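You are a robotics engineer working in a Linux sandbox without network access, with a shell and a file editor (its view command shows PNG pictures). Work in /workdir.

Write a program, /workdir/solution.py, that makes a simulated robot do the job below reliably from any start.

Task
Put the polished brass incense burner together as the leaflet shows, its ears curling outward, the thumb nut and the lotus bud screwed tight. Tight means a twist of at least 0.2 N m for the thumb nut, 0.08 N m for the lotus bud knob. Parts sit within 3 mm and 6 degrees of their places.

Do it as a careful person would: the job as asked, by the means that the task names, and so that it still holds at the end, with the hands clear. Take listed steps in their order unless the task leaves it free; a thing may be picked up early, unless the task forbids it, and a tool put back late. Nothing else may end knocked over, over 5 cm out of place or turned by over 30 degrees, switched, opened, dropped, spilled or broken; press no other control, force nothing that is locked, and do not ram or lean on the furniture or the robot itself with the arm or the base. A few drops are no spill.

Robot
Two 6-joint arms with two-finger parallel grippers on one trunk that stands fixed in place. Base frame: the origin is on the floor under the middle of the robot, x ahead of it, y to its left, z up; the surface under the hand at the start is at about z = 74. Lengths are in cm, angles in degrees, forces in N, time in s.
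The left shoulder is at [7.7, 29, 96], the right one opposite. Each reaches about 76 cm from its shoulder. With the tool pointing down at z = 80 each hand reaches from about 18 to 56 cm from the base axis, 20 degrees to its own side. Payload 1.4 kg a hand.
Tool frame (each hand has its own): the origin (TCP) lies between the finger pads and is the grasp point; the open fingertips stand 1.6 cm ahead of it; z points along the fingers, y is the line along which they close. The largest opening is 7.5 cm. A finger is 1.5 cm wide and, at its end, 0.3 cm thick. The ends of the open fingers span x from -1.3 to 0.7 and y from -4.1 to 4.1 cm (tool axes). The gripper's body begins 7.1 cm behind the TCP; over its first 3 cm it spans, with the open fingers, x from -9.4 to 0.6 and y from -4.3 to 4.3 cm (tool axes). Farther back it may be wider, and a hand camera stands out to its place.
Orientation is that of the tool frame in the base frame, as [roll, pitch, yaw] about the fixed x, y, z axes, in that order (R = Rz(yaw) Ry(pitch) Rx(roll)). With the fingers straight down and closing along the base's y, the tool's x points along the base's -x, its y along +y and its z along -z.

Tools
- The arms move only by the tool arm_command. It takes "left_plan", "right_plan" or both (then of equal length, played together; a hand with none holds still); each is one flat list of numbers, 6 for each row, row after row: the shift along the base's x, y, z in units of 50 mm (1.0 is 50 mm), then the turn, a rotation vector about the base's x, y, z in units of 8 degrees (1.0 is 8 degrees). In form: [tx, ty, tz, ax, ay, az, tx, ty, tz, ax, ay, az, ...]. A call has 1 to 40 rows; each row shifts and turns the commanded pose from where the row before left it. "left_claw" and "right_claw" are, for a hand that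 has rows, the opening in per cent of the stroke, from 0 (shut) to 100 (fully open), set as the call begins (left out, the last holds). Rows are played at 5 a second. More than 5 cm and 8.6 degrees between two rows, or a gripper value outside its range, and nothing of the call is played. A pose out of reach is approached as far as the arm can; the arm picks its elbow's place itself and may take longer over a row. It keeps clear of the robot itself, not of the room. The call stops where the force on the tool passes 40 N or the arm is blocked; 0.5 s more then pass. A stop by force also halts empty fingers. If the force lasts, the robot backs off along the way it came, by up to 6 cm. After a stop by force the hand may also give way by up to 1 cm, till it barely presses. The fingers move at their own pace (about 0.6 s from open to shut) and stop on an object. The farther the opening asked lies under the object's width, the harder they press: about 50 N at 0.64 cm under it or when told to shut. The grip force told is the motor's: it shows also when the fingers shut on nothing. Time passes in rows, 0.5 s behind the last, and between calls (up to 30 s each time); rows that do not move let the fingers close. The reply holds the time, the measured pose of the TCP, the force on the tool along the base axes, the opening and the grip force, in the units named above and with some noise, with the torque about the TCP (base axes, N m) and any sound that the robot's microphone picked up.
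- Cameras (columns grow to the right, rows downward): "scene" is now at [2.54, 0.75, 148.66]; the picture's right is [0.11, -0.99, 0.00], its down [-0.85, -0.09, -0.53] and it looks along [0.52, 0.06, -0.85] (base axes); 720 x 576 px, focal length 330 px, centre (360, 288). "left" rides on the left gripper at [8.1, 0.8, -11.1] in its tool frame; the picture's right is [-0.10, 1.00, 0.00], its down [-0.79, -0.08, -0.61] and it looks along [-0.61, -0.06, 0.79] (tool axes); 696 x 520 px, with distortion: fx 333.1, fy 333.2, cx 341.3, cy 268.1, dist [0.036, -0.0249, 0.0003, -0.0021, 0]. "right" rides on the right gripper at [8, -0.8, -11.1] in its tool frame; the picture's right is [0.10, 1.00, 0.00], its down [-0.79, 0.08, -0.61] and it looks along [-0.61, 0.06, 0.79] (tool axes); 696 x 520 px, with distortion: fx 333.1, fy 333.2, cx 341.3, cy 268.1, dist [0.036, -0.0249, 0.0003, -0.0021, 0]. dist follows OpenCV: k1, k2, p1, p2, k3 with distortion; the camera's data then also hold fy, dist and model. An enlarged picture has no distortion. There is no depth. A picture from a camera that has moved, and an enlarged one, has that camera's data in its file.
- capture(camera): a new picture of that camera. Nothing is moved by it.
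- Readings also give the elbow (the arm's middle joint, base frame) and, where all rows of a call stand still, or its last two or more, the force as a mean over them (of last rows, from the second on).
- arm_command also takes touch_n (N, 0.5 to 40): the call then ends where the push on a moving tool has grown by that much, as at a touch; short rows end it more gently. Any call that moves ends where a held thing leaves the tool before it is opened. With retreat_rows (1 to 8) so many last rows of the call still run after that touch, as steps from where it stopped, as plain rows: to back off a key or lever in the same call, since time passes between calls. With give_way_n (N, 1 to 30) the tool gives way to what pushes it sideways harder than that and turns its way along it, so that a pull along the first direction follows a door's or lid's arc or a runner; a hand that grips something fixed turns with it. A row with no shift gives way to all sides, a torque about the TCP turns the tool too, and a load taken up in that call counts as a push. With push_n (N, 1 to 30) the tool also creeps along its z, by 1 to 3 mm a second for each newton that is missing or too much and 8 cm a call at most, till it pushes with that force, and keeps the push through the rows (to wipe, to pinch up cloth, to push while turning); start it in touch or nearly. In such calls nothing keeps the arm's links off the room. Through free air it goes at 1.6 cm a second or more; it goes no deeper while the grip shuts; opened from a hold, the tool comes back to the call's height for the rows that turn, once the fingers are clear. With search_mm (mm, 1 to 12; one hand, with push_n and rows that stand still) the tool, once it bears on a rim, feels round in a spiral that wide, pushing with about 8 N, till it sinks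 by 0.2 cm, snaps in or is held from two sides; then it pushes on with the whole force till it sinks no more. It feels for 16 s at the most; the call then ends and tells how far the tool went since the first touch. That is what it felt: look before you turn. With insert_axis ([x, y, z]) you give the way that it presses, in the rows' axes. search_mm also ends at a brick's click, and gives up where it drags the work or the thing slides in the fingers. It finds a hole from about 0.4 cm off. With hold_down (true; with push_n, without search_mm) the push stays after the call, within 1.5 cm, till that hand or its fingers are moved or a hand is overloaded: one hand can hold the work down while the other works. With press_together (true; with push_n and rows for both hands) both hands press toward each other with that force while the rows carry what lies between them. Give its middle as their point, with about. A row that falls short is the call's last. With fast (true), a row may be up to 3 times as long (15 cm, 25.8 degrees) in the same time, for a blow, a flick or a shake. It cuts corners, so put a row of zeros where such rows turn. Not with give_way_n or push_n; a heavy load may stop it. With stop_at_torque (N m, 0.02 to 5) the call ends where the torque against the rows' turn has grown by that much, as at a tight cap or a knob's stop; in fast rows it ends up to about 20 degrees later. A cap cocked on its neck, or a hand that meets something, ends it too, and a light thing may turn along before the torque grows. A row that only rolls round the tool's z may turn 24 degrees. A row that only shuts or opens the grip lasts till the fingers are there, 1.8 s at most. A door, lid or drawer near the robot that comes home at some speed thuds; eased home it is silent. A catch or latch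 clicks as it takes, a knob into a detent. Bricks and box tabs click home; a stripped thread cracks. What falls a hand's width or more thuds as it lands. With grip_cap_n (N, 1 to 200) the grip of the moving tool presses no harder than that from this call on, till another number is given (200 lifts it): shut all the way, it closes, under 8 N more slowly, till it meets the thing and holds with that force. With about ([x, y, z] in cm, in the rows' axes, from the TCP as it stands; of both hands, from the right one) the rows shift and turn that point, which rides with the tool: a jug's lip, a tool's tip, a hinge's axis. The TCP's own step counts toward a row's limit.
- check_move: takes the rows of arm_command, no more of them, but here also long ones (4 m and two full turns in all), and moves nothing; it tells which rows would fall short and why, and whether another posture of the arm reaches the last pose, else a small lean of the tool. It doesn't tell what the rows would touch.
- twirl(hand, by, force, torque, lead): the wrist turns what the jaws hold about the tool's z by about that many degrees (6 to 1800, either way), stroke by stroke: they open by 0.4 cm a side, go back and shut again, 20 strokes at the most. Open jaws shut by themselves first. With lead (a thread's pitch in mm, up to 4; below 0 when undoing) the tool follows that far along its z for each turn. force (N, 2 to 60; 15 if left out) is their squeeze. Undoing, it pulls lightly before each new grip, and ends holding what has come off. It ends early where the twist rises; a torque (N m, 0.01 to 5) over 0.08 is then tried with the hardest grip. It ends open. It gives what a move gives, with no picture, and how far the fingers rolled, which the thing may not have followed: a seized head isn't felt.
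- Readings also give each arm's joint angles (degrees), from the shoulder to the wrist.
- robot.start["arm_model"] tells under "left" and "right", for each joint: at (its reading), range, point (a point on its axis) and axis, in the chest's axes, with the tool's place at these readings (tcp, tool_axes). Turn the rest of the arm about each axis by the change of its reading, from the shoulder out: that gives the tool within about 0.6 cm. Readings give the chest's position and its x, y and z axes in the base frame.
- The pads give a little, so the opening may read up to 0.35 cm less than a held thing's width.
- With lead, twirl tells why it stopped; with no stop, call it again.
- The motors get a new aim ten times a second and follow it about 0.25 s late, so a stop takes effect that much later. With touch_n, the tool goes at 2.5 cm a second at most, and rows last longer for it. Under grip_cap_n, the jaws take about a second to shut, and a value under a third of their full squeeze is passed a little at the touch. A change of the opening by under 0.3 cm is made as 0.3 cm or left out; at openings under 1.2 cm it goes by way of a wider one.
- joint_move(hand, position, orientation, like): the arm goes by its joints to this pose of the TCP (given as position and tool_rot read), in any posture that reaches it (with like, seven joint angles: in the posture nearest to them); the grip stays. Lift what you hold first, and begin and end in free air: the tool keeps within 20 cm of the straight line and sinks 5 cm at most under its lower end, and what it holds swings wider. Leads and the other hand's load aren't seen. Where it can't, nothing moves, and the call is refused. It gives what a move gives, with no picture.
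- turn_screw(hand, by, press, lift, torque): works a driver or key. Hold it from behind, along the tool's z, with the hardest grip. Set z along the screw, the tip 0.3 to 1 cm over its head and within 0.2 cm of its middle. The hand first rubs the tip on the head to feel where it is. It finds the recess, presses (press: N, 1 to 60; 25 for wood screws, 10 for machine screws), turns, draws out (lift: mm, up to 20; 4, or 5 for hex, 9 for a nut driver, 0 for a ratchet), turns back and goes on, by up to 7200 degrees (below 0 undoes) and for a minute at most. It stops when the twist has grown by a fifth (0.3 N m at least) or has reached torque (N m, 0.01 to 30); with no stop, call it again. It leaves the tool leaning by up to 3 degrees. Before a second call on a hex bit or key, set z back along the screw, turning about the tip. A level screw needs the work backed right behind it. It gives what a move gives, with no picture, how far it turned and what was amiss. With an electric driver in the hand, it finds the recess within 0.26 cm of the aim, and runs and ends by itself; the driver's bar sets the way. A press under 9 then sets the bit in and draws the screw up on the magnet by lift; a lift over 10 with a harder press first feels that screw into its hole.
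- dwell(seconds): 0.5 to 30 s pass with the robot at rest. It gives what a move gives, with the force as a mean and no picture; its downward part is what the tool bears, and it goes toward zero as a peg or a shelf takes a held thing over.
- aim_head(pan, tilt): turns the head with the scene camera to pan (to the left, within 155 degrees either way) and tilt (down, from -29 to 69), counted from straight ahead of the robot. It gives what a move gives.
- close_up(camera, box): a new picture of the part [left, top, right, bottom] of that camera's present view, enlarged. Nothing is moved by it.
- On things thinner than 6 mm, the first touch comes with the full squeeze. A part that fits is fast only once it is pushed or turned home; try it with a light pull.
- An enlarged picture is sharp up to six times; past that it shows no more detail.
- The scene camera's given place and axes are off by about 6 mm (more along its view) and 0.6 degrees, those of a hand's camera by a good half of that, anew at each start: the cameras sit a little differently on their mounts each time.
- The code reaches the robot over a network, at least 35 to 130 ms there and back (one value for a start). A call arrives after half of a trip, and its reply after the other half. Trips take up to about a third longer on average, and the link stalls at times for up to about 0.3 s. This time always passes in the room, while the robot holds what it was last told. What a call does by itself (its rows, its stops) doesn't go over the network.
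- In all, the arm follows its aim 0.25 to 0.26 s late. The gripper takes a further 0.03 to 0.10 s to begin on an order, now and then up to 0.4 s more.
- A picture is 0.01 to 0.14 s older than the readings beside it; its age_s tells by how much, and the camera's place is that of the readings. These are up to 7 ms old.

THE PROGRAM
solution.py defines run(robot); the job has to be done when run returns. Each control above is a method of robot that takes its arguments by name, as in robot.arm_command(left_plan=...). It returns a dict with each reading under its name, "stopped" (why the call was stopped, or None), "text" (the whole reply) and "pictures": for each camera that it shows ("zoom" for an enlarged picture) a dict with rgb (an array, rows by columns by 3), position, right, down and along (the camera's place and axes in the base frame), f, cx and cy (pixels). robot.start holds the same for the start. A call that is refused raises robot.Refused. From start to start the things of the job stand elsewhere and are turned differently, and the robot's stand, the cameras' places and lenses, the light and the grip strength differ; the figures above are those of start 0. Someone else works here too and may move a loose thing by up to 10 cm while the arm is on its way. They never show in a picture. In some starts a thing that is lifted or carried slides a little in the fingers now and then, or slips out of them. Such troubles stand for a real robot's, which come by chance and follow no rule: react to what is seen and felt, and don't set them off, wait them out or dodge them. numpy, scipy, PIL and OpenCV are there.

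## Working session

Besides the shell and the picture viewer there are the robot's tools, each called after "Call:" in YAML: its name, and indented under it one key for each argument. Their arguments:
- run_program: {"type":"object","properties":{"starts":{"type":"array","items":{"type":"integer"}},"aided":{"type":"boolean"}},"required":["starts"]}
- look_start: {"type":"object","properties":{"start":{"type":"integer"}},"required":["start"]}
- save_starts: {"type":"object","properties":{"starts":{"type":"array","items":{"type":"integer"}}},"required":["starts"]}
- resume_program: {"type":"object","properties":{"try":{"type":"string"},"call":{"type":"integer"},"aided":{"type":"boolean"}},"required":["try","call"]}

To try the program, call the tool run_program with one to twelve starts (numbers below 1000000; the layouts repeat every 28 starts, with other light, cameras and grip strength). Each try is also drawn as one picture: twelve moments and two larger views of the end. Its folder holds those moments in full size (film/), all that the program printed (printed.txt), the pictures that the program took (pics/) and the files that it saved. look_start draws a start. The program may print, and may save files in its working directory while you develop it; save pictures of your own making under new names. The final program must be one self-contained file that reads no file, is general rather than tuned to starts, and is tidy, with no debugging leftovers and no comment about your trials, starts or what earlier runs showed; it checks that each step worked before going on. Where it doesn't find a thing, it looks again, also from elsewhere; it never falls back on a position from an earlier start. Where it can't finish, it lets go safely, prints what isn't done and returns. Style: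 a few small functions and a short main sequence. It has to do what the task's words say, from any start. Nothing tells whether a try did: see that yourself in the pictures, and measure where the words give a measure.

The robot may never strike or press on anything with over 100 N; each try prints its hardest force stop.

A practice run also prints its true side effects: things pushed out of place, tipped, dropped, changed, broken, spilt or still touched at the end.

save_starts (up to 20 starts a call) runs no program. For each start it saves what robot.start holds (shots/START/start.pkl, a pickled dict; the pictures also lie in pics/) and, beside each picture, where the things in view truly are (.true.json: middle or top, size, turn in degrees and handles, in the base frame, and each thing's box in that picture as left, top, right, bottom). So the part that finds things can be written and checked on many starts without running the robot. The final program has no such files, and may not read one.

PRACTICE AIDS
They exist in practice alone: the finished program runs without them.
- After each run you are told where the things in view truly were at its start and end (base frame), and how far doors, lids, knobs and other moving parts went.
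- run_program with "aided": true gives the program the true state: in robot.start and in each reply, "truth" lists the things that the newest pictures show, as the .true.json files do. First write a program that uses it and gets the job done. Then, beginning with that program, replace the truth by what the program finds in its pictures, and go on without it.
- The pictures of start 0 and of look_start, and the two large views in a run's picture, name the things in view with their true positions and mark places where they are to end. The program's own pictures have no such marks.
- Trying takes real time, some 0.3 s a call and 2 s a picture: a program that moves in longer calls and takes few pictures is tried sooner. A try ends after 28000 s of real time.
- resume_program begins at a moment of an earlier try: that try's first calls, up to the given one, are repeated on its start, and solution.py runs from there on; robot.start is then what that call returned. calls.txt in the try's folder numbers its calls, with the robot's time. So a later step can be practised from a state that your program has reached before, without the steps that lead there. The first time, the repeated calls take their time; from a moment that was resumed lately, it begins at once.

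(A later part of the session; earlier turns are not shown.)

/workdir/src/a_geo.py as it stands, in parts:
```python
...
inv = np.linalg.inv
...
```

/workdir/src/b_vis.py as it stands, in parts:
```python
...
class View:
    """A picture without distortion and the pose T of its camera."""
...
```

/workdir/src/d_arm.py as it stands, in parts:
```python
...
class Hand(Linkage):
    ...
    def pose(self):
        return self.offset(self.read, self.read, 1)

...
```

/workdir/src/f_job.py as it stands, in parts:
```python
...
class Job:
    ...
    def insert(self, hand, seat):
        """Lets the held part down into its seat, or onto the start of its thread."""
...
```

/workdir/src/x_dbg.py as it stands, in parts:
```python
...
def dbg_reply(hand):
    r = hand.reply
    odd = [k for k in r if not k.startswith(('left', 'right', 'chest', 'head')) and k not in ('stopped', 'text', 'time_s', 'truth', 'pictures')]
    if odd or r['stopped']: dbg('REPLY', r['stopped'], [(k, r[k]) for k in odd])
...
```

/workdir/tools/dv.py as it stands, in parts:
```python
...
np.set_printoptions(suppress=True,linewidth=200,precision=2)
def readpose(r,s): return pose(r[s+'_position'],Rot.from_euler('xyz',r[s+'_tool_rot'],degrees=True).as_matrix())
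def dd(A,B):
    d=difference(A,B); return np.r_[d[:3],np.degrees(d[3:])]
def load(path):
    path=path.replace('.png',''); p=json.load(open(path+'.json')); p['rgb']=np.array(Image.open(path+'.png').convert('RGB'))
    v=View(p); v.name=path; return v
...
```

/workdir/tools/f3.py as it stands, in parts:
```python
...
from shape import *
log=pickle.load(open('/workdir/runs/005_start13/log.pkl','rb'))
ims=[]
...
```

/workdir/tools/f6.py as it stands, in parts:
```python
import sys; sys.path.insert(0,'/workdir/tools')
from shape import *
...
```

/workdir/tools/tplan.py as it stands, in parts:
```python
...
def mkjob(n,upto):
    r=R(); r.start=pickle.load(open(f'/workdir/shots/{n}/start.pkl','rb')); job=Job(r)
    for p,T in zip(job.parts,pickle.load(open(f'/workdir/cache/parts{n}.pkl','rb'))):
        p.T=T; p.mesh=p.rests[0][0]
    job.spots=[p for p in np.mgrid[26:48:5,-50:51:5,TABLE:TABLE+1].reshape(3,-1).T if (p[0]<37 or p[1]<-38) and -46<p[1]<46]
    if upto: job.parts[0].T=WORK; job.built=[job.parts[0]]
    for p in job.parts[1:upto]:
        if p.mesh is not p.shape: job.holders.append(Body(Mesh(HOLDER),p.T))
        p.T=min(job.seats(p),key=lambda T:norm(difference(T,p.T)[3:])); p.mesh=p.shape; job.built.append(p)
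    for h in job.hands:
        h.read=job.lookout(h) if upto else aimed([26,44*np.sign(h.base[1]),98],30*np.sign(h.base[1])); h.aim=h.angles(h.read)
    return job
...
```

```bash
cd /workdir; export OMP_NUM_THREADS=1; python3 - <<'EOF'
import sys; sys.path.insert(0,'/workdir/tools')
from dv import *
np.set_printoptions(precision=3)
for side in ('left','right'):
  Ms=[]
  for n in range(14):
    s=pickle.load(open(f'shots/{n}/start.pkl','rb')); Ms.append(inv(readpose(s,side))@View(s['pictures'][side]).read)
  D=np.array([dd(Ms[0],M) for M in Ms]); print(side,Ms[0][:3,3]+D.mean(0)[:3],D.std(0))
print(repr(s['pictures']['right']['position']),s['pictures']['right']['right'].tolist(),s['right_position'],s['right_tool_rot'],s['pictures']['right'].keys())
log=pickle.load(open('runs/005_start13/log.pkl','rb')); print(type(log),len(log)); print([ (type(r), list(r)[:4]) for r in (log if isinstance(log,list) else list(log.values()))[:3]])
EOF
ls runs/022_start3/pics | head -5; cat runs/022_start3/pics/$(ls runs/022_start3/pics | grep json | tail -1)
```

```text
left [  8.035   0.774 -10.965] [0.061 0.046 0.062 0.057 0.054 0.054]
right [  8.048  -0.793 -11.12 ] [0.046 0.037 0.014 0.07  0.062 0.037]
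array([ 20.55, -43.63, 110.  ]) [-0.0968, 0.9952, -0.0127] [28.59, -42.98, 98.81] [-179.3, -0.4, 180.0] dict_keys(['position', 'right', 'down', 'along', 'f', 'cx', 'cy', 'fy', 'dist', 'model', 'age_s', 'rgb'])
<class 'list'> 40
[(<class 'tuple'>, ['plinth', 'left', {'stopped': None, 'text': "time_s: 2.2\nleft_position: [40.54, 18.14, 84.03]\nleft_tool_rot: [-180.0, 45.2, 162.7]\nleft_ft_force: [1.2, 0.3, 2.5]\nleft_torque: [0.01, 0.14, 0.01]\nleft_finger_gap: 7.5\nleft_gripper_force: 0.1\nleft_joint angles: [19.4, 6.6, 0.0, 143.1, -14.9, 91.4, 1.5]\nleft_elbow: [10.79, 28.29, 122.2]\nright_position: [28.59, -42.97, 98.81]\nright_tool_rot: [-179.2, -0.4, -180.0]\nright_ft_force: [0.0, -0.1, -0.4]\nright_torque: [-0.01, 0.02, 0.0]\nright_finger_gap: 7.5\nright_gripper_force: 0.0\nright_joint angles: [-25.2, 6.0, 0.0, 96.5, 77.5, 90.9, -25.2]\nright_elbow: [10.3, -32.02, 122.3]\nleft joints allow a turn about the tool's z of: [120.0, -120.0]\nchest position: [-0.01, 0.0, 96.01]\nchest axes: [[1.0, 0.0, 0.0], [0.0, 1.0, 0.0], [0.0, 0.0, 1.0]]\nhead pan, tilt: [4.9, 57.4]", 'time_s': 2.2, 'left_position': [40.54, 18.14, 84.03], 'left_tool_rot': [-180.0, 45.2, 162.7], 'left_ft_force': [1.2, 0.3, 2.5], 'left_torque': [0.01, 0.14, 0.01], 'left_finger_gap': 7.5, 'left_gripper_force': 0.1, 'left_joint angles': [19.4, 6.6, 0.0, 143.1, -14.9, 91.4, 1.5], 'left_elbow': [10.79, 28.29, 122.2], 'right_position': [28.59, -42.97, 98.81], 'right_tool_rot': [-179.2, -0.4, -180.0], 'right_ft_force': [0.0, -0.1, -0.4], 'right_torque': [-0.01, 0.02, 0.0], 'right_finger_gap': 7.5, 'right_gripper_force': 0.0, 'right_joint angles': [-25.2, 6.0, 0.0, 96.5, 77.5, 90.9, -25.2], 'right_elbow': [10.3, -32.02, 122.3], "left joints allow a turn about the tool's z of": [120.0, -120.0], 'chest position':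 [-0.01, 0.0, 96.01], 'chest axes': [[1.0, 0.0, 0.0], [0.0, 1.0, 0.0], [0.0, 0.0, 1.0]], 'head pan, tilt': [4.9, 57.4], 'truth': [{'name': 'brass plinth', 'centre': [53.3, 14.8, 79.0], 'size': [14.0, 10.0, 10.1], 'yaw': -67.0, 'tilt': 0, 'foot_top_z': [74.0, 84.1]}, {'name': 'burner stem', 'centre': [35.0, 37.1, 76.0], 'size': [5.4, 5.4, 4.0], 'yaw': -56.0, 'tilt': 0, 'foot_top_z': [74.0, 78.0]}, {'name': 'burner bowl', 'centre': [55.0, 44.7, 78.1], 'size': [15.2, 11.8, 6.6], 'yaw': 29.0, 'tilt': 0, 'foot_top_z': [74.8, 81.4]}, {'name': 'burner ear', 'centre': [57.2, -5.1, 78.3], 'size': [4.0, 0.6, 7.1], 'yaw': 90.0, 'tilt': 3, 'foot_top_z': [74.7, 81.9]}, {'name': 'burner ear', 'centre': [57.2, -14.9, 78.3], 'size': [4.0, 0.6, 7.1], 'yaw': -90.0, 'tilt': 3, 'foot_top_z': [74.7, 81.9]}, {'name': 'pierced burner lid', 'centre': [49.2, -4.9, 77.6], 'size': [9.8, 9.8, 5.7], 'yaw': -157.0, 'tilt': 0, 'foot_top_z': [74.8, 80.5]}, {'name': 'thumb nut', 'centre': [51.6, -16.4, 76.3], 'size': [2.8, 2.8, 3.0], 'yaw': -138.0, 'tilt': 0, 'foot_top_z': [74.8, 77.8]}, {'name': 'lotus bud knob', 'centre': [44.2, -17.5, 76.8], 'size': [2.7, 2.7, 4.0], 'yaw': -90.0, 'tilt': 0, 'foot_top_z': [74.8, 78.8]}, {'name': 'long red lacquer board', 'centre': [52.5, 39.0, 74.4], 'size': [20.0, 23.0, 0.8], 'yaw': -91.0, 'tilt': 0, 'foot_top_z': [74.0, 74.8]}, {'name': 'square red lacquer board', 'centre': [51.0, -10.0, 75.3], 'size': [21.0, 20.0, 2.6], 'yaw': -90.0, 'tilt': 0, 'foot_top_z': [74.0, 76.6]}, {'name': 'incense burner leaflet', 'centre': [77.5, 19.0, 87.3], 'size': [42.0, 19.3, 26.5], 'yaw': -89.0, 'tilt': 0, 'foot_top_z': [74.0, 100.5]}]}, {'position': array([27.84, 22.86, 86.04]), 'right': array([0.364, 0.929, 0.068]), 'down': array([ 0.091, -0.108,  0.99 ]), 'along': array([ 0.927,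 -0.354, -0.124]), 'f': 753.5, 'cx': 318.6, 'cy': 386.4, 'age_s': 0.04, 'rgb': array([[[102, 133, 112],
        [101, 132, 109],
        [102, 132, 108],
        ...,
        [ 95, 121, 100],
        [ 95, 122, 100],
        [ 94, 121, 100]],

       [[100, 132, 109],
        [101, 131, 109],
        [101, 132, 108],
        ...,
        [ 93, 120, 100],
        [ 93, 120, 100],
        [ 93, 119,  98]],

       [[101, 133, 109],
        [100, 132, 109],
        [101, 132, 108],
        ...,
        [ 91, 119,  97],
        [ 91, 119,  96],
        [ 91, 119,  96]],

       ...,

       [[  4,   9,   0],
        [  6,  13,   4],
        [  3,  14,   3],
        ...,
        [  4,  12,   1],
        [  2,  11,   1],
        [  1,  10,   0]],

       [[  3,  12,   1],
        [  4,  15,   4],
        [  2,  14,   3],
        ...,
        [  4,  12,   2],
        [  4,  11,   1],
        [  4,  11,   1]],

       [[  4,  16,   4],
        [  2,  16,   4],
        [  2,  15,   4],
        ...,
        [  2,  11,   1],
        [  3,  11,   1],
        [  6,  14,   3]]], shape=(517, 696, 3), dtype=uint8)}]), (<class 'tuple'>, ['plinth', 'left', {'stopped': None, 'text': "time_s: 3.5\nleft_position: [42.09, 17.68, 86.96]\nleft_tool_rot: [179.5, 30.6, 162.2]\nleft_ft_force: [-5.2, 2.7, -0.7]\nleft_torque: [0.0, -0.12, 0.09]\nleft_finger_gap: 7.5\nleft_gripper_force: 0.0\nleft_joint angles: [19.2, 12.0, 0.0, 120.0, 17.5, 91.2, 1.2]\nleft_elbow: [13.09, 27.5, 121.8]\nright_position: [28.59, -42.98, 98.81]\nright_tool_rot: [-179.2, -0.4, -180.0]\nright_ft_force: [0.1, 0.8, 0.6]\nright_torque: [-0.03, 0.02, -0.01]\nright_finger_gap: 7.5\nright_gripper_force: 0.1\nright_joint angles: [-25.2, 6.0, 0.0, 96.5, 77.5, 90.9, -25.2]\nright_elbow: [10.3, -32.02, 122.3]\nleft joints allow a turn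 about the tool's z of: [120.0, -120.0]\nchest position: [-0.01, 0.0, 96.01]\nchest axes: [[1.0, 0.0, 0.0], [0.0, 1.0, 0.0], [0.0, 0.0, 1.0]]\nhead pan, tilt: [4.9, 57.4]", 'time_s': 3.5, 'left_position': [42.09, 17.68, 86.96], 'left_tool_rot': [179.5, 30.6, 162.2], 'left_ft_force': [-5.2, 2.7, -0.7], 'left_torque': [0.0, -0.12, 0.09], 'left_finger_gap': 7.5, 'left_gripper_force': 0.0, 'left_joint angles': [19.2, 12.0, 0.0, 120.0, 17.5, 91.2, 1.2], 'left_elbow': [13.09, 27.5, 121.8], 'right_position': [28.59, -42.98, 98.81], 'right_tool_rot': [-179.2, -0.4, -180.0], 'right_ft_force': [0.1, 0.8, 0.6], 'right_torque': [-0.03, 0.02, -0.01], 'right_finger_gap': 7.5, 'right_gripper_force': 0.1, 'right_joint angles': [-25.2, 6.0, 0.0, 96.5, 77.5, 90.9, -25.2], 'right_elbow': [10.3, -32.02, 122.3], "left joints allow a turn about the tool's z of": [120.0, -120.0], 'chest position': [-0.01, 0.0, 96.01], 'chest axes': [[1.0, 0.0, 0.0], [0.0, 1.0, 0.0], [0.0, 0.0, 1.0]], 'head pan, tilt': [4.9, 57.4], 'truth': [{'name': 'brass plinth', 'centre': [53.3, 14.8, 79.0], 'size': [14.0, 10.0, 10.1], 'yaw': -67.0, 'tilt': 0, 'foot_top_z': [74.0, 84.1]}, {'name': 'burner stem', 'centre': [35.0, 37.1, 76.0], 'size': [5.4, 5.4, 4.0], 'yaw': -56.0, 'tilt': 0, 'foot_top_z': [74.0, 78.0]}, {'name': 'burner bowl', 'centre': [55.0, 44.7, 78.1], 'size': [15.2, 11.8, 6.6], 'yaw': 29.0, 'tilt': 0, 'foot_top_z': [74.8, 81.4]}, {'name': 'burner ear', 'centre': [57.2, -5.1, 78.3], 'size': [4.0, 0.6, 7.1], 'yaw': 90.0, 'tilt': 3, 'foot_top_z': [74.7, 81.9]}, {'name': 'burner ear', 'centre': [57.2, -14.9, 78.3], 'size': [4.0, 0.6, 7.1], 'yaw': -90.0, 'tilt': 3, 'foot_top_z': [74.7, 81.9]}, {'name': 'pierced burner lid', 'centre': [49.2, -4.9, 77.6], 'size': [9.8, 9.8, 5.7], 'yaw': -157.0, 'tilt': 0, 'foot_top_z':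 [74.8, 80.5]}, {'name': 'thumb nut', 'centre': [51.6, -16.4, 76.3], 'size': [2.8, 2.8, 3.0], 'yaw': -138.0, 'tilt': 0, 'foot_top_z': [74.8, 77.8]}, {'name': 'lotus bud knob', 'centre': [44.2, -17.5, 76.8], 'size': [2.7, 2.7, 4.0], 'yaw': -90.0, 'tilt': 0, 'foot_top_z': [74.8, 78.8]}, {'name': 'long red lacquer board', 'centre': [52.5, 39.0, 74.4], 'size': [20.0, 23.0, 0.8], 'yaw': -91.0, 'tilt': 0, 'foot_top_z': [74.0, 74.8]}, {'name': 'square red lacquer board', 'centre': [51.0, -10.0, 75.3], 'size': [21.0, 20.0, 2.6], 'yaw': -90.0, 'tilt': 0, 'foot_top_z': [74.0, 76.6]}, {'name': 'incense burner leaflet', 'centre': [77.5, 19.0, 87.3], 'size': [42.0, 19.3, 26.5], 'yaw': -89.0, 'tilt': 0, 'foot_top_z': [74.0, 100.5]}]}, {'position': array([30.34, 22.14, 92.31]), 'right': array([0.381, 0.923, 0.055]), 'down': array([ 0.326, -0.19 ,  0.926]), 'along': array([ 0.865, -0.335, -0.373]), 'f': 759.8, 'cx': 319.6, 'cy': 378.3, 'age_s': 0.052, 'rgb': array([[[116, 148, 123],
        [114, 147, 123],
        [115, 146, 123],
        ...,
        [ 92, 122,  98],
        [ 93, 124,  99],
        [ 92, 123,  97]],

       [[117, 148, 124],
        [116, 147, 124],
        [116, 146, 123],
        ...,
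        [ 92, 121,  97],
        [ 92, 122,  98],
        [ 94, 124,  99]],

       [[117, 148, 124],
        [118, 148, 124],
        [116, 146, 122],
        ...,
        [ 91, 121,  97],
        [ 91, 121,  97],
        [ 92, 122,  99]],

       ...,

       [[  2,  14,   3],
        [  3,  13,   4],
        [  7,  15,   6],
        ...,
        [  4,  11,   2],
        [  5,  13,   3],
        [  6,  13,   3]],

       [[  3,  13,   3],
        [  3,  13,   3],
        [  8,  15,   6],
        ...,
        [  5,  13,   3],
        [  5,  12,   2],
        [  4,  11,   2]],

       [[  0,  11,   0],
        [  4,  13,   4],
        [  9,  16,   6],
        ...,
        [  7,  13,   4],
        [  4,  10,   1],
        [  3,   9,   2]]], shape=(517, 696, 3), dtype=uint8)}]), (<class 'tuple'>, ['plinth', 'left', {'stopped': None, 'text': "time_s: 4.7\nleft_position: [44.52, 16.68, 89.71]\nleft_tool_rot: [179.5, 15.5, 161.9]\nleft_ft_force: [-8.0, 3.9, -1.2]\nleft_torque: [-0.05, -0.14, -0.02]\nleft_finger_gap: 7.5\nleft_gripper_force: 0.0\nleft_joint angles: [19.3, 27.0, 0.0, 89.4, 48.1, 90.8, 1.2]\nleft_elbow: [19.19, 25.38, 119.49]\nright_position: [28.59, -42.98, 98.81]\nright_tool_rot: [-179.2, -0.4, -180.0]\nright_ft_force: [-0.6, -0.1, 0.3]\nright_torque: [-0.01, 0.01, 0.0]\nright_finger_gap: 7.5\nright_gripper_force: 0.1\nright_joint angles: [-25.2, 6.0, 0.0, 96.5, 77.5, 90.9, -25.2]\nright_elbow: [10.3, -32.02, 122.3]\nleft joints allow a turn about the tool's z of: [120.0, -120.0]\nchest position: [-0.01, 0.0, 96.01]\nchest axes: [[1.0, 0.0, 0.0], [0.0, 1.0, 0.0], [0.0, 0.0, 1.0]]\nhead pan, tilt: [4.9, 57.4]", 'time_s': 4.7, 'left_position': [44.52, 16.68, 89.71], 'left_tool_rot': [179.5, 15.5, 161.9], 'left_ft_force': [-8.0, 3.9, -1.2], 'left_torque': [-0.05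, -0.14, -0.02], 'left_finger_gap': 7.5, 'left_gripper_force': 0.0, 'left_joint angles': [19.3, 27.0, 0.0, 89.4, 48.1, 90.8, 1.2], 'left_elbow': [19.19, 25.38, 119.49], 'right_position': [28.59, -42.98, 98.81], 'right_tool_rot': [-179.2, -0.4, -180.0], 'right_ft_force': [-0.6, -0.1, 0.3], 'right_torque': [-0.01, 0.01, 0.0], 'right_finger_gap': 7.5, 'right_gripper_force': 0.1, 'right_joint angles': [-25.2, 6.0, 0.0, 96.5, 77.5, 90.9, -25.2], 'right_elbow': [10.3, -32.02, 122.3], "left joints allow a turn about the tool's z of": [120.0, -120.0], 'chest position': [-0.01, 0.0, 96.01], 'chest axes': [[1.0, 0.0, 0.0], [0.0, 1.0, 0.0], [0.0, 0.0, 1.0]], 'head pan, tilt': [4.9, 57.4], 'truth': [{'name': 'brass plinth', 'centre': [53.3, 14.8, 79.0], 'size': [14.0, 10.0, 10.1], 'yaw': -67.0, 'tilt': 0, 'foot_top_z': [74.0, 84.1]}, {'name': 'burner stem', 'centre': [35.0, 37.1, 76.0], 'size': [5.4, 5.4, 4.0], 'yaw': -56.0, 'tilt': 0, 'foot_top_z': [74.0, 78.0]}, {'name': 'burner bowl', 'centre': [55.0, 44.7, 78.1], 'size': [15.2, 11.8, 6.6], 'yaw': 29.0, 'tilt': 0, 'foot_top_z': [74.8, 81.4]}, {'name': 'burner ear', 'centre': [57.2, -5.1, 78.3], 'size': [4.0, 0.6, 7.1], 'yaw': 90.0, 'tilt': 3, 'foot_top_z': [74.7, 81.9]}, {'name': 'burner ear', 'centre': [57.2, -14.9, 78.3], 'size': [4.0, 0.6, 7.1], 'yaw': -90.0, 'tilt': 3, 'foot_top_z': [74.7, 81.9]}, {'name': 'pierced burner lid', 'centre': [49.2, -4.9, 77.6], 'size': [9.8, 9.8, 5.7], 'yaw': -157.0, 'tilt': 0, 'foot_top_z': [74.8, 80.5]}, {'name': 'thumb nut', 'centre': [51.6, -16.4, 76.3], 'size': [2.8, 2.8, 3.0], 'yaw': -138.0, 'tilt': 0, 'foot_top_z': [74.8, 77.8]}, {'name': 'lotus bud knob', 'centre': [44.2, -17.5, 76.8], 'size': [2.7, 2.7, 4.0], 'yaw': -90.0, 'tilt': 0, 'foot_top_z': [74.8, 78.8]}, {'name': 'long red lacquer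 board', 'centre': [52.5, 39.0, 74.4], 'size': [20.0, 23.0, 0.8], 'yaw': -91.0, 'tilt': 0, 'foot_top_z': [74.0, 74.8]}, {'name': 'square red lacquer board', 'centre': [51.0, -10.0, 75.3], 'size': [21.0, 20.0, 2.6], 'yaw': -90.0, 'tilt': 0, 'foot_top_z': [74.0, 76.6]}, {'name': 'incense burner leaflet', 'centre': [77.5, 19.0, 87.3], 'size': [42.0, 19.3, 26.5], 'yaw': -89.0, 'tilt': 0, 'foot_top_z': [74.0, 100.5]}]}, {'position': array([34.59, 20.55, 98.15]), 'right': array([0.397, 0.917, 0.035]), 'down': array([ 0.54 , -0.264,  0.799]), 'along': array([ 0.742, -0.298, -0.601]), 'f': 759.8, 'cx': 311.6, 'cy': 378.3, 'age_s': 0.031, 'rgb': array([[[110, 136, 116],
        [109, 135, 115],
        [108, 134, 115],
        ...,
        [ 76, 105,  81],
        [ 76, 105,  82],
        [ 75, 104,  80]],

       [[109, 137, 115],
        [107, 135, 114],
        [107, 134, 114],
        ...,
        [ 76, 106,  82],
        [ 76, 105,  82],
        [ 75, 104,  81]],

       [[109, 136, 115],
        [108, 136, 115],
        [109, 135, 115],
        ...,
        [ 77, 106,  83],
        [ 76, 104,  82],
        [ 77, 107,  83]],

       ...,

       [[ 13,   9,   5],
        [ 14,  10,   5],
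        [ 14,  10,   4],
        ...,
        [  7,  10,   4],
        [  6,   9,   3],
        [  5,   8,   2]],

       [[ 13,  10,   4],
        [ 14,  10,   4],
        [ 13,  11,   4],
        ...,
        [  7,   9,   4],
        [  6,   8,   2],
        [  5,   9,   3]],

       [[ 14,  12,   6],
        [ 14,  11,   5],
        [ 14,  11,   5],
        ...,
        [  5,   7,   3],
        [  7,   9,   4],
        [  8,  10,   6]]], shape=(517, 696, 3), dtype=uint8)}])]
000_left.json
000_left.png
000_right.json
000_right.png
000_scene.json
{"position": [42.52, 5.77, 92.46], "right": [-0.271, -0.9604, 0.065], "down": [-0.6384, 0.2298, 0.7346], "along": [-0.7204, 0.1575, -0.6754], "f": 966.3, "cx": 355.2, "cy": 441.7, "age_s": 0.096}
```

```bash
cd /workdir; export OMP_NUM_THREADS=1; python3 - <<'EOF'
import sys; sys.path.insert(0,'/workdir/tools')
from dv import *
np.set_printoptions(precision=3)
log=pickle.load(open('runs/005_start13/log.pkl','rb')); s=pickle.load(open(f'shots/13/start.pkl','rb'))
for side in ('left','right'):
    M0=inv(readpose(s,side))@View(s['pictures'][side]).read
    D=np.array([dd(pose(),inv(readpose(r,side))@View(p).read@inv(M0)) for n,sd,r,p in log if sd==side and isinstance(p,dict)])
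    print(side,len(D),D.mean(0),D.std(0))
EOF
```

```text
left 24 [ 0.027  0.002  0.003  0.03   0.017 -0.071] [0.041 0.023 0.023 0.047 0.043 0.05 ]
right 16 [-0.058  0.036 -0.008 -0.019  0.008 -0.009] [0.018 0.028 0.023 0.041 0.028 0.034]
```

```bash
cd /workdir
grep -v '^      \.' runs/021_start13/log.txt | awk '/held_lotus/{f=1} f' | cut -c1-190 | grep -v observe | head -50
```

```text
[278 688s] CHECKPOINT held_lotus_bud call 278
[293 766s]    miss [ 0.07  0.03 -0.02] [-0.53 -0.86 -0.1 ]
[295 784s]    lower 0 [ 0.13  0.12  1.18  0.95 -0.87  0.08] 2.52
[296 792s]    lower 0 [ 0.14  0.13  1.18  0.87 -1.23 -0.18] 2.52
[298 810s]    lower 1 [ 0.09  0.12  1.22  0.36 -0.68  0.08] 2.52
[300 828s]    lower 2 [-0.04  0.03  0.97  0.35 -0.08  0.11] 2.52
[301 835s]    lower 0 [ 0.    0.01  0.95  0.58 -0.49 -0.25] 2.52
[303 854s]    lower 1 [-0.03  0.04  0.96  0.33 -0.33  0.04] 2.52
[305 873s]    lower 2 [ 0.04 -0.02  0.96  0.54 -0.35 -0.37] 2.52
[307 893s]    lower 3 [ 0.05  0.    0.94  0.37 -0.46 -0.05] 2.52
[309 916s]    lower 4 [ 0.1  -0.02  0.97  0.4  -0.62 -0.33] 2.52
[312 931s]    seated [-0.04  0.02  0.99  1.07 -1.11 -0.51] [([27.0, -4.2, 93.6], 6, 51.0), ([27.2, -4.3, 88.9], 0, 144.0)]
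[312 931s] CHECKPOINT low_lotus_bud call 312
[315 953s]    stroke 0.99 False 190 [4.4, 3.3, 4.5] [-0.09, 0.03, 0.07] 59.2 [([27.3, -4.3, 93.6], 6, -138.0), ([27.1, -4.2, 88.9], 0, 143.0)]
[321 983s]    stroke 0.95 False 190 [2.7, 1.9, 5.9] [-0.34, 0.05, 0.04] 59.1 [([27.1, -4.2, 93.5], 0, 38.0), ([27.1, -4.2, 88.9], 0, 140.0)]
[327 1011s]    stroke 0.91 False 190 [3.1, 2.1, 5.1] [-0.12, -0.01, 0.08] 58.7 [([27.1, -4.3, 93.4], 0, -150.0), ([27.1, -4.3, 88.9], 0, 135.0)]
[333 1036s]    stroke 0.86 False 190 [2.9, 3.0, 5.2] [-0.18, 0.22, 0.07] 59.0 [([27.0, -4.2, 93.4], 0, 21.0), ([27.0, -4.2, 88.9], 0, 130.0)]
[339 1066s]    stroke 0.82 False 190 [0.8, 2.2, 6.4] [-0.1, -0.18, 0.05] 58.5 [([27.1, -4.3, 93.3], 0, -169.0), ([27.1, -4.3, 88.9], 0, 124.0)]
[345 1098s]    stroke 0.78 False 190 [1.8, 2.0, 5.2] [-0.01, 0.01, 0.04] 59.1 [([27.1, -4.2, 93.3], 0, 5.0), ([27.1, -4.2, 88.9], 0, 119.0)]
[351 1126s]    stroke 0.74 False 190 [3.5, 3.5, 6.1] [-0.38, 0.0, 0.06] 58.5 [([27.2, -4.2, 93.2], 0, 177.0), ([27.2, -4.2, 88.9], 0, 116.0)]
[357 1150s]    stroke 0.69 False 190 [4.3, 4.0, 6.9] [-0.37, 0.23, 0.09] 59.2 [([27.1, -4.2, 93.2], 0, -12.0), ([27.1, -4.2, 88.9], 0, 109.0)]
[363 1178s]    stroke 0.65 False 190 [2.3, 2.2, 5.2] [-0.3, 0.15, 0.07] 58.9 [([27.1, -4.3, 93.1], 0, 159.0), ([27.1, -4.3, 88.9], 0, 106.0)]
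[369 1205s]    stroke 0.61 False 190 [2.3, 2.4, 7.0] [-0.13, 0.14, 0.08] 59.5 [([27.1, -4.3, 93.0], 0, -28.0), ([27.1, -4.3, 88.9], 0, 102.0)]
[375 1230s]    stroke 0.57 False 190 [2.3, 3.3, 5.4] [-0.35, -0.01, 0.06] 59.0 [([27.1, -4.3, 93.0], 0, 143.0), ([27.1, -4.3, 88.9], 0, 98.0)]
[381 1254s]    stroke 0.53 False 190 [2.2, 1.3, 4.8] [0.0, -0.02, 0.02] 59.0 [([27.2, -4.2, 92.9], 0, -49.0), ([27.2, -4.2, 88.9], 0, 94.0)]
[386 1281s] REPLY stopped in row 27 (right hand): the torque grew by the amount asked; the commanded pose is now the measured one [('stopped in row 27 (right hand)', 'the torque grew by the 
[387 1282s]    stroke 0.48 True 183 [-1.7, -2.4, -0.2] [-0.02, 0.02, -0.04] 59.2 [([27.0, -4.4, 92.9], 0, 134.0), ([27.0, -4.4, 88.9], 0, 54.0)]
[392 1303s] REPLY stopped in row 19 (right hand): the torque grew by the amount asked; the commanded pose is now the measured one [('stopped in row 19 (right hand)', 'the torque grew by the 
[393 1304s]    stroke 0.44 True 130 [-1.0, -1.1, 0.3] [0.0, -0.07, 0.0] 59.1 [([27.1, -4.3, 92.9], 0, 13.0), ([27.1, -4.3, 89.0], 0, -67.0)]
[398 1324s] REPLY stopped in row 20 (right hand): the torque grew by the amount asked; the commanded pose is now the measured one [('stopped in row 20 (right hand)', 'the torque grew by the 
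[399 1325s]    stroke 0.41 True 137 [-0.1, -2.0, -0.4] [0.03, -0.05, -0.01] 59.2 [([27.1, -4.3, 92.9], 0, -115.0), ([27.0, -4.3, 88.9], 0, 165.0)]
[404 1344s] REPLY stopped in row 19 (right hand): the torque grew by the amount asked; the commanded pose is now the measured one [('stopped in row 19 (right hand)', 'the torque grew by the 
[405 1345s]    stroke 0.38 True 128 [0.4, -1.0, 0.3] [0.02, -0.02, -0.02] 59.2 [([27.1, -4.3, 92.9], 0, 125.0), ([27.1, -4.3, 88.9], 0, 46.0)]
[410 1369s] REPLY stopped in row 27 (right hand): the torque grew by the amount asked; the commanded pose is now the measured one [('stopped in row 27 (right hand)', 'the torque grew by the 
[411 1370s]    stroke 0.36 True 184 [-2.1, -1.8, -0.3] [0.05, 0.07, 0.0] 59.0 [([26.9, -4.3, 92.9], 0, -55.0), ([26.9, -4.3, 88.9], 0, -135.0)]
[417 1401s]    stroke 0.31 False 190 [3.4, 2.2, 5.7] [-0.22, 0.17, 0.17] 58.8 [([27.1, -4.2, 92.9], 0, 128.0), ([27.1, -4.2, 88.9], 0, 48.0)]
[422 1424s] REPLY stopped in row 19 (right hand): the torque grew by the amount asked; the commanded pose is now the measured one [('stopped in row 19 (right hand)', 'the torque grew by the 
[423 1425s]    stroke 0.27 True 130 [0.5, -0.2, -0.1] [0.0, -0.1, -0.05] 59.2 [([27.1, -4.3, 92.9], 0, 12.0), ([27.1, -4.3, 89.0], 0, -68.0)]
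[428 1444s] REPLY stopped in row 12 (right hand): the torque grew by the amount asked; the commanded pose is now the measured one [('stopped in row 12 (right hand)', 'the torque grew by the 
[429 1445s]    stroke 0.24 True 86 [0.9, 3.3, 2.7] [0.02, -0.13, -0.03] 59.0 [([27.1, -4.5, 92.9], 0, -56.0), ([27.1, -4.5, 88.9], 0, -136.0)]
[430 1445s] TROUBLE the right arm refused a move (row 1 steps farther than a row can; nothing moved)
```

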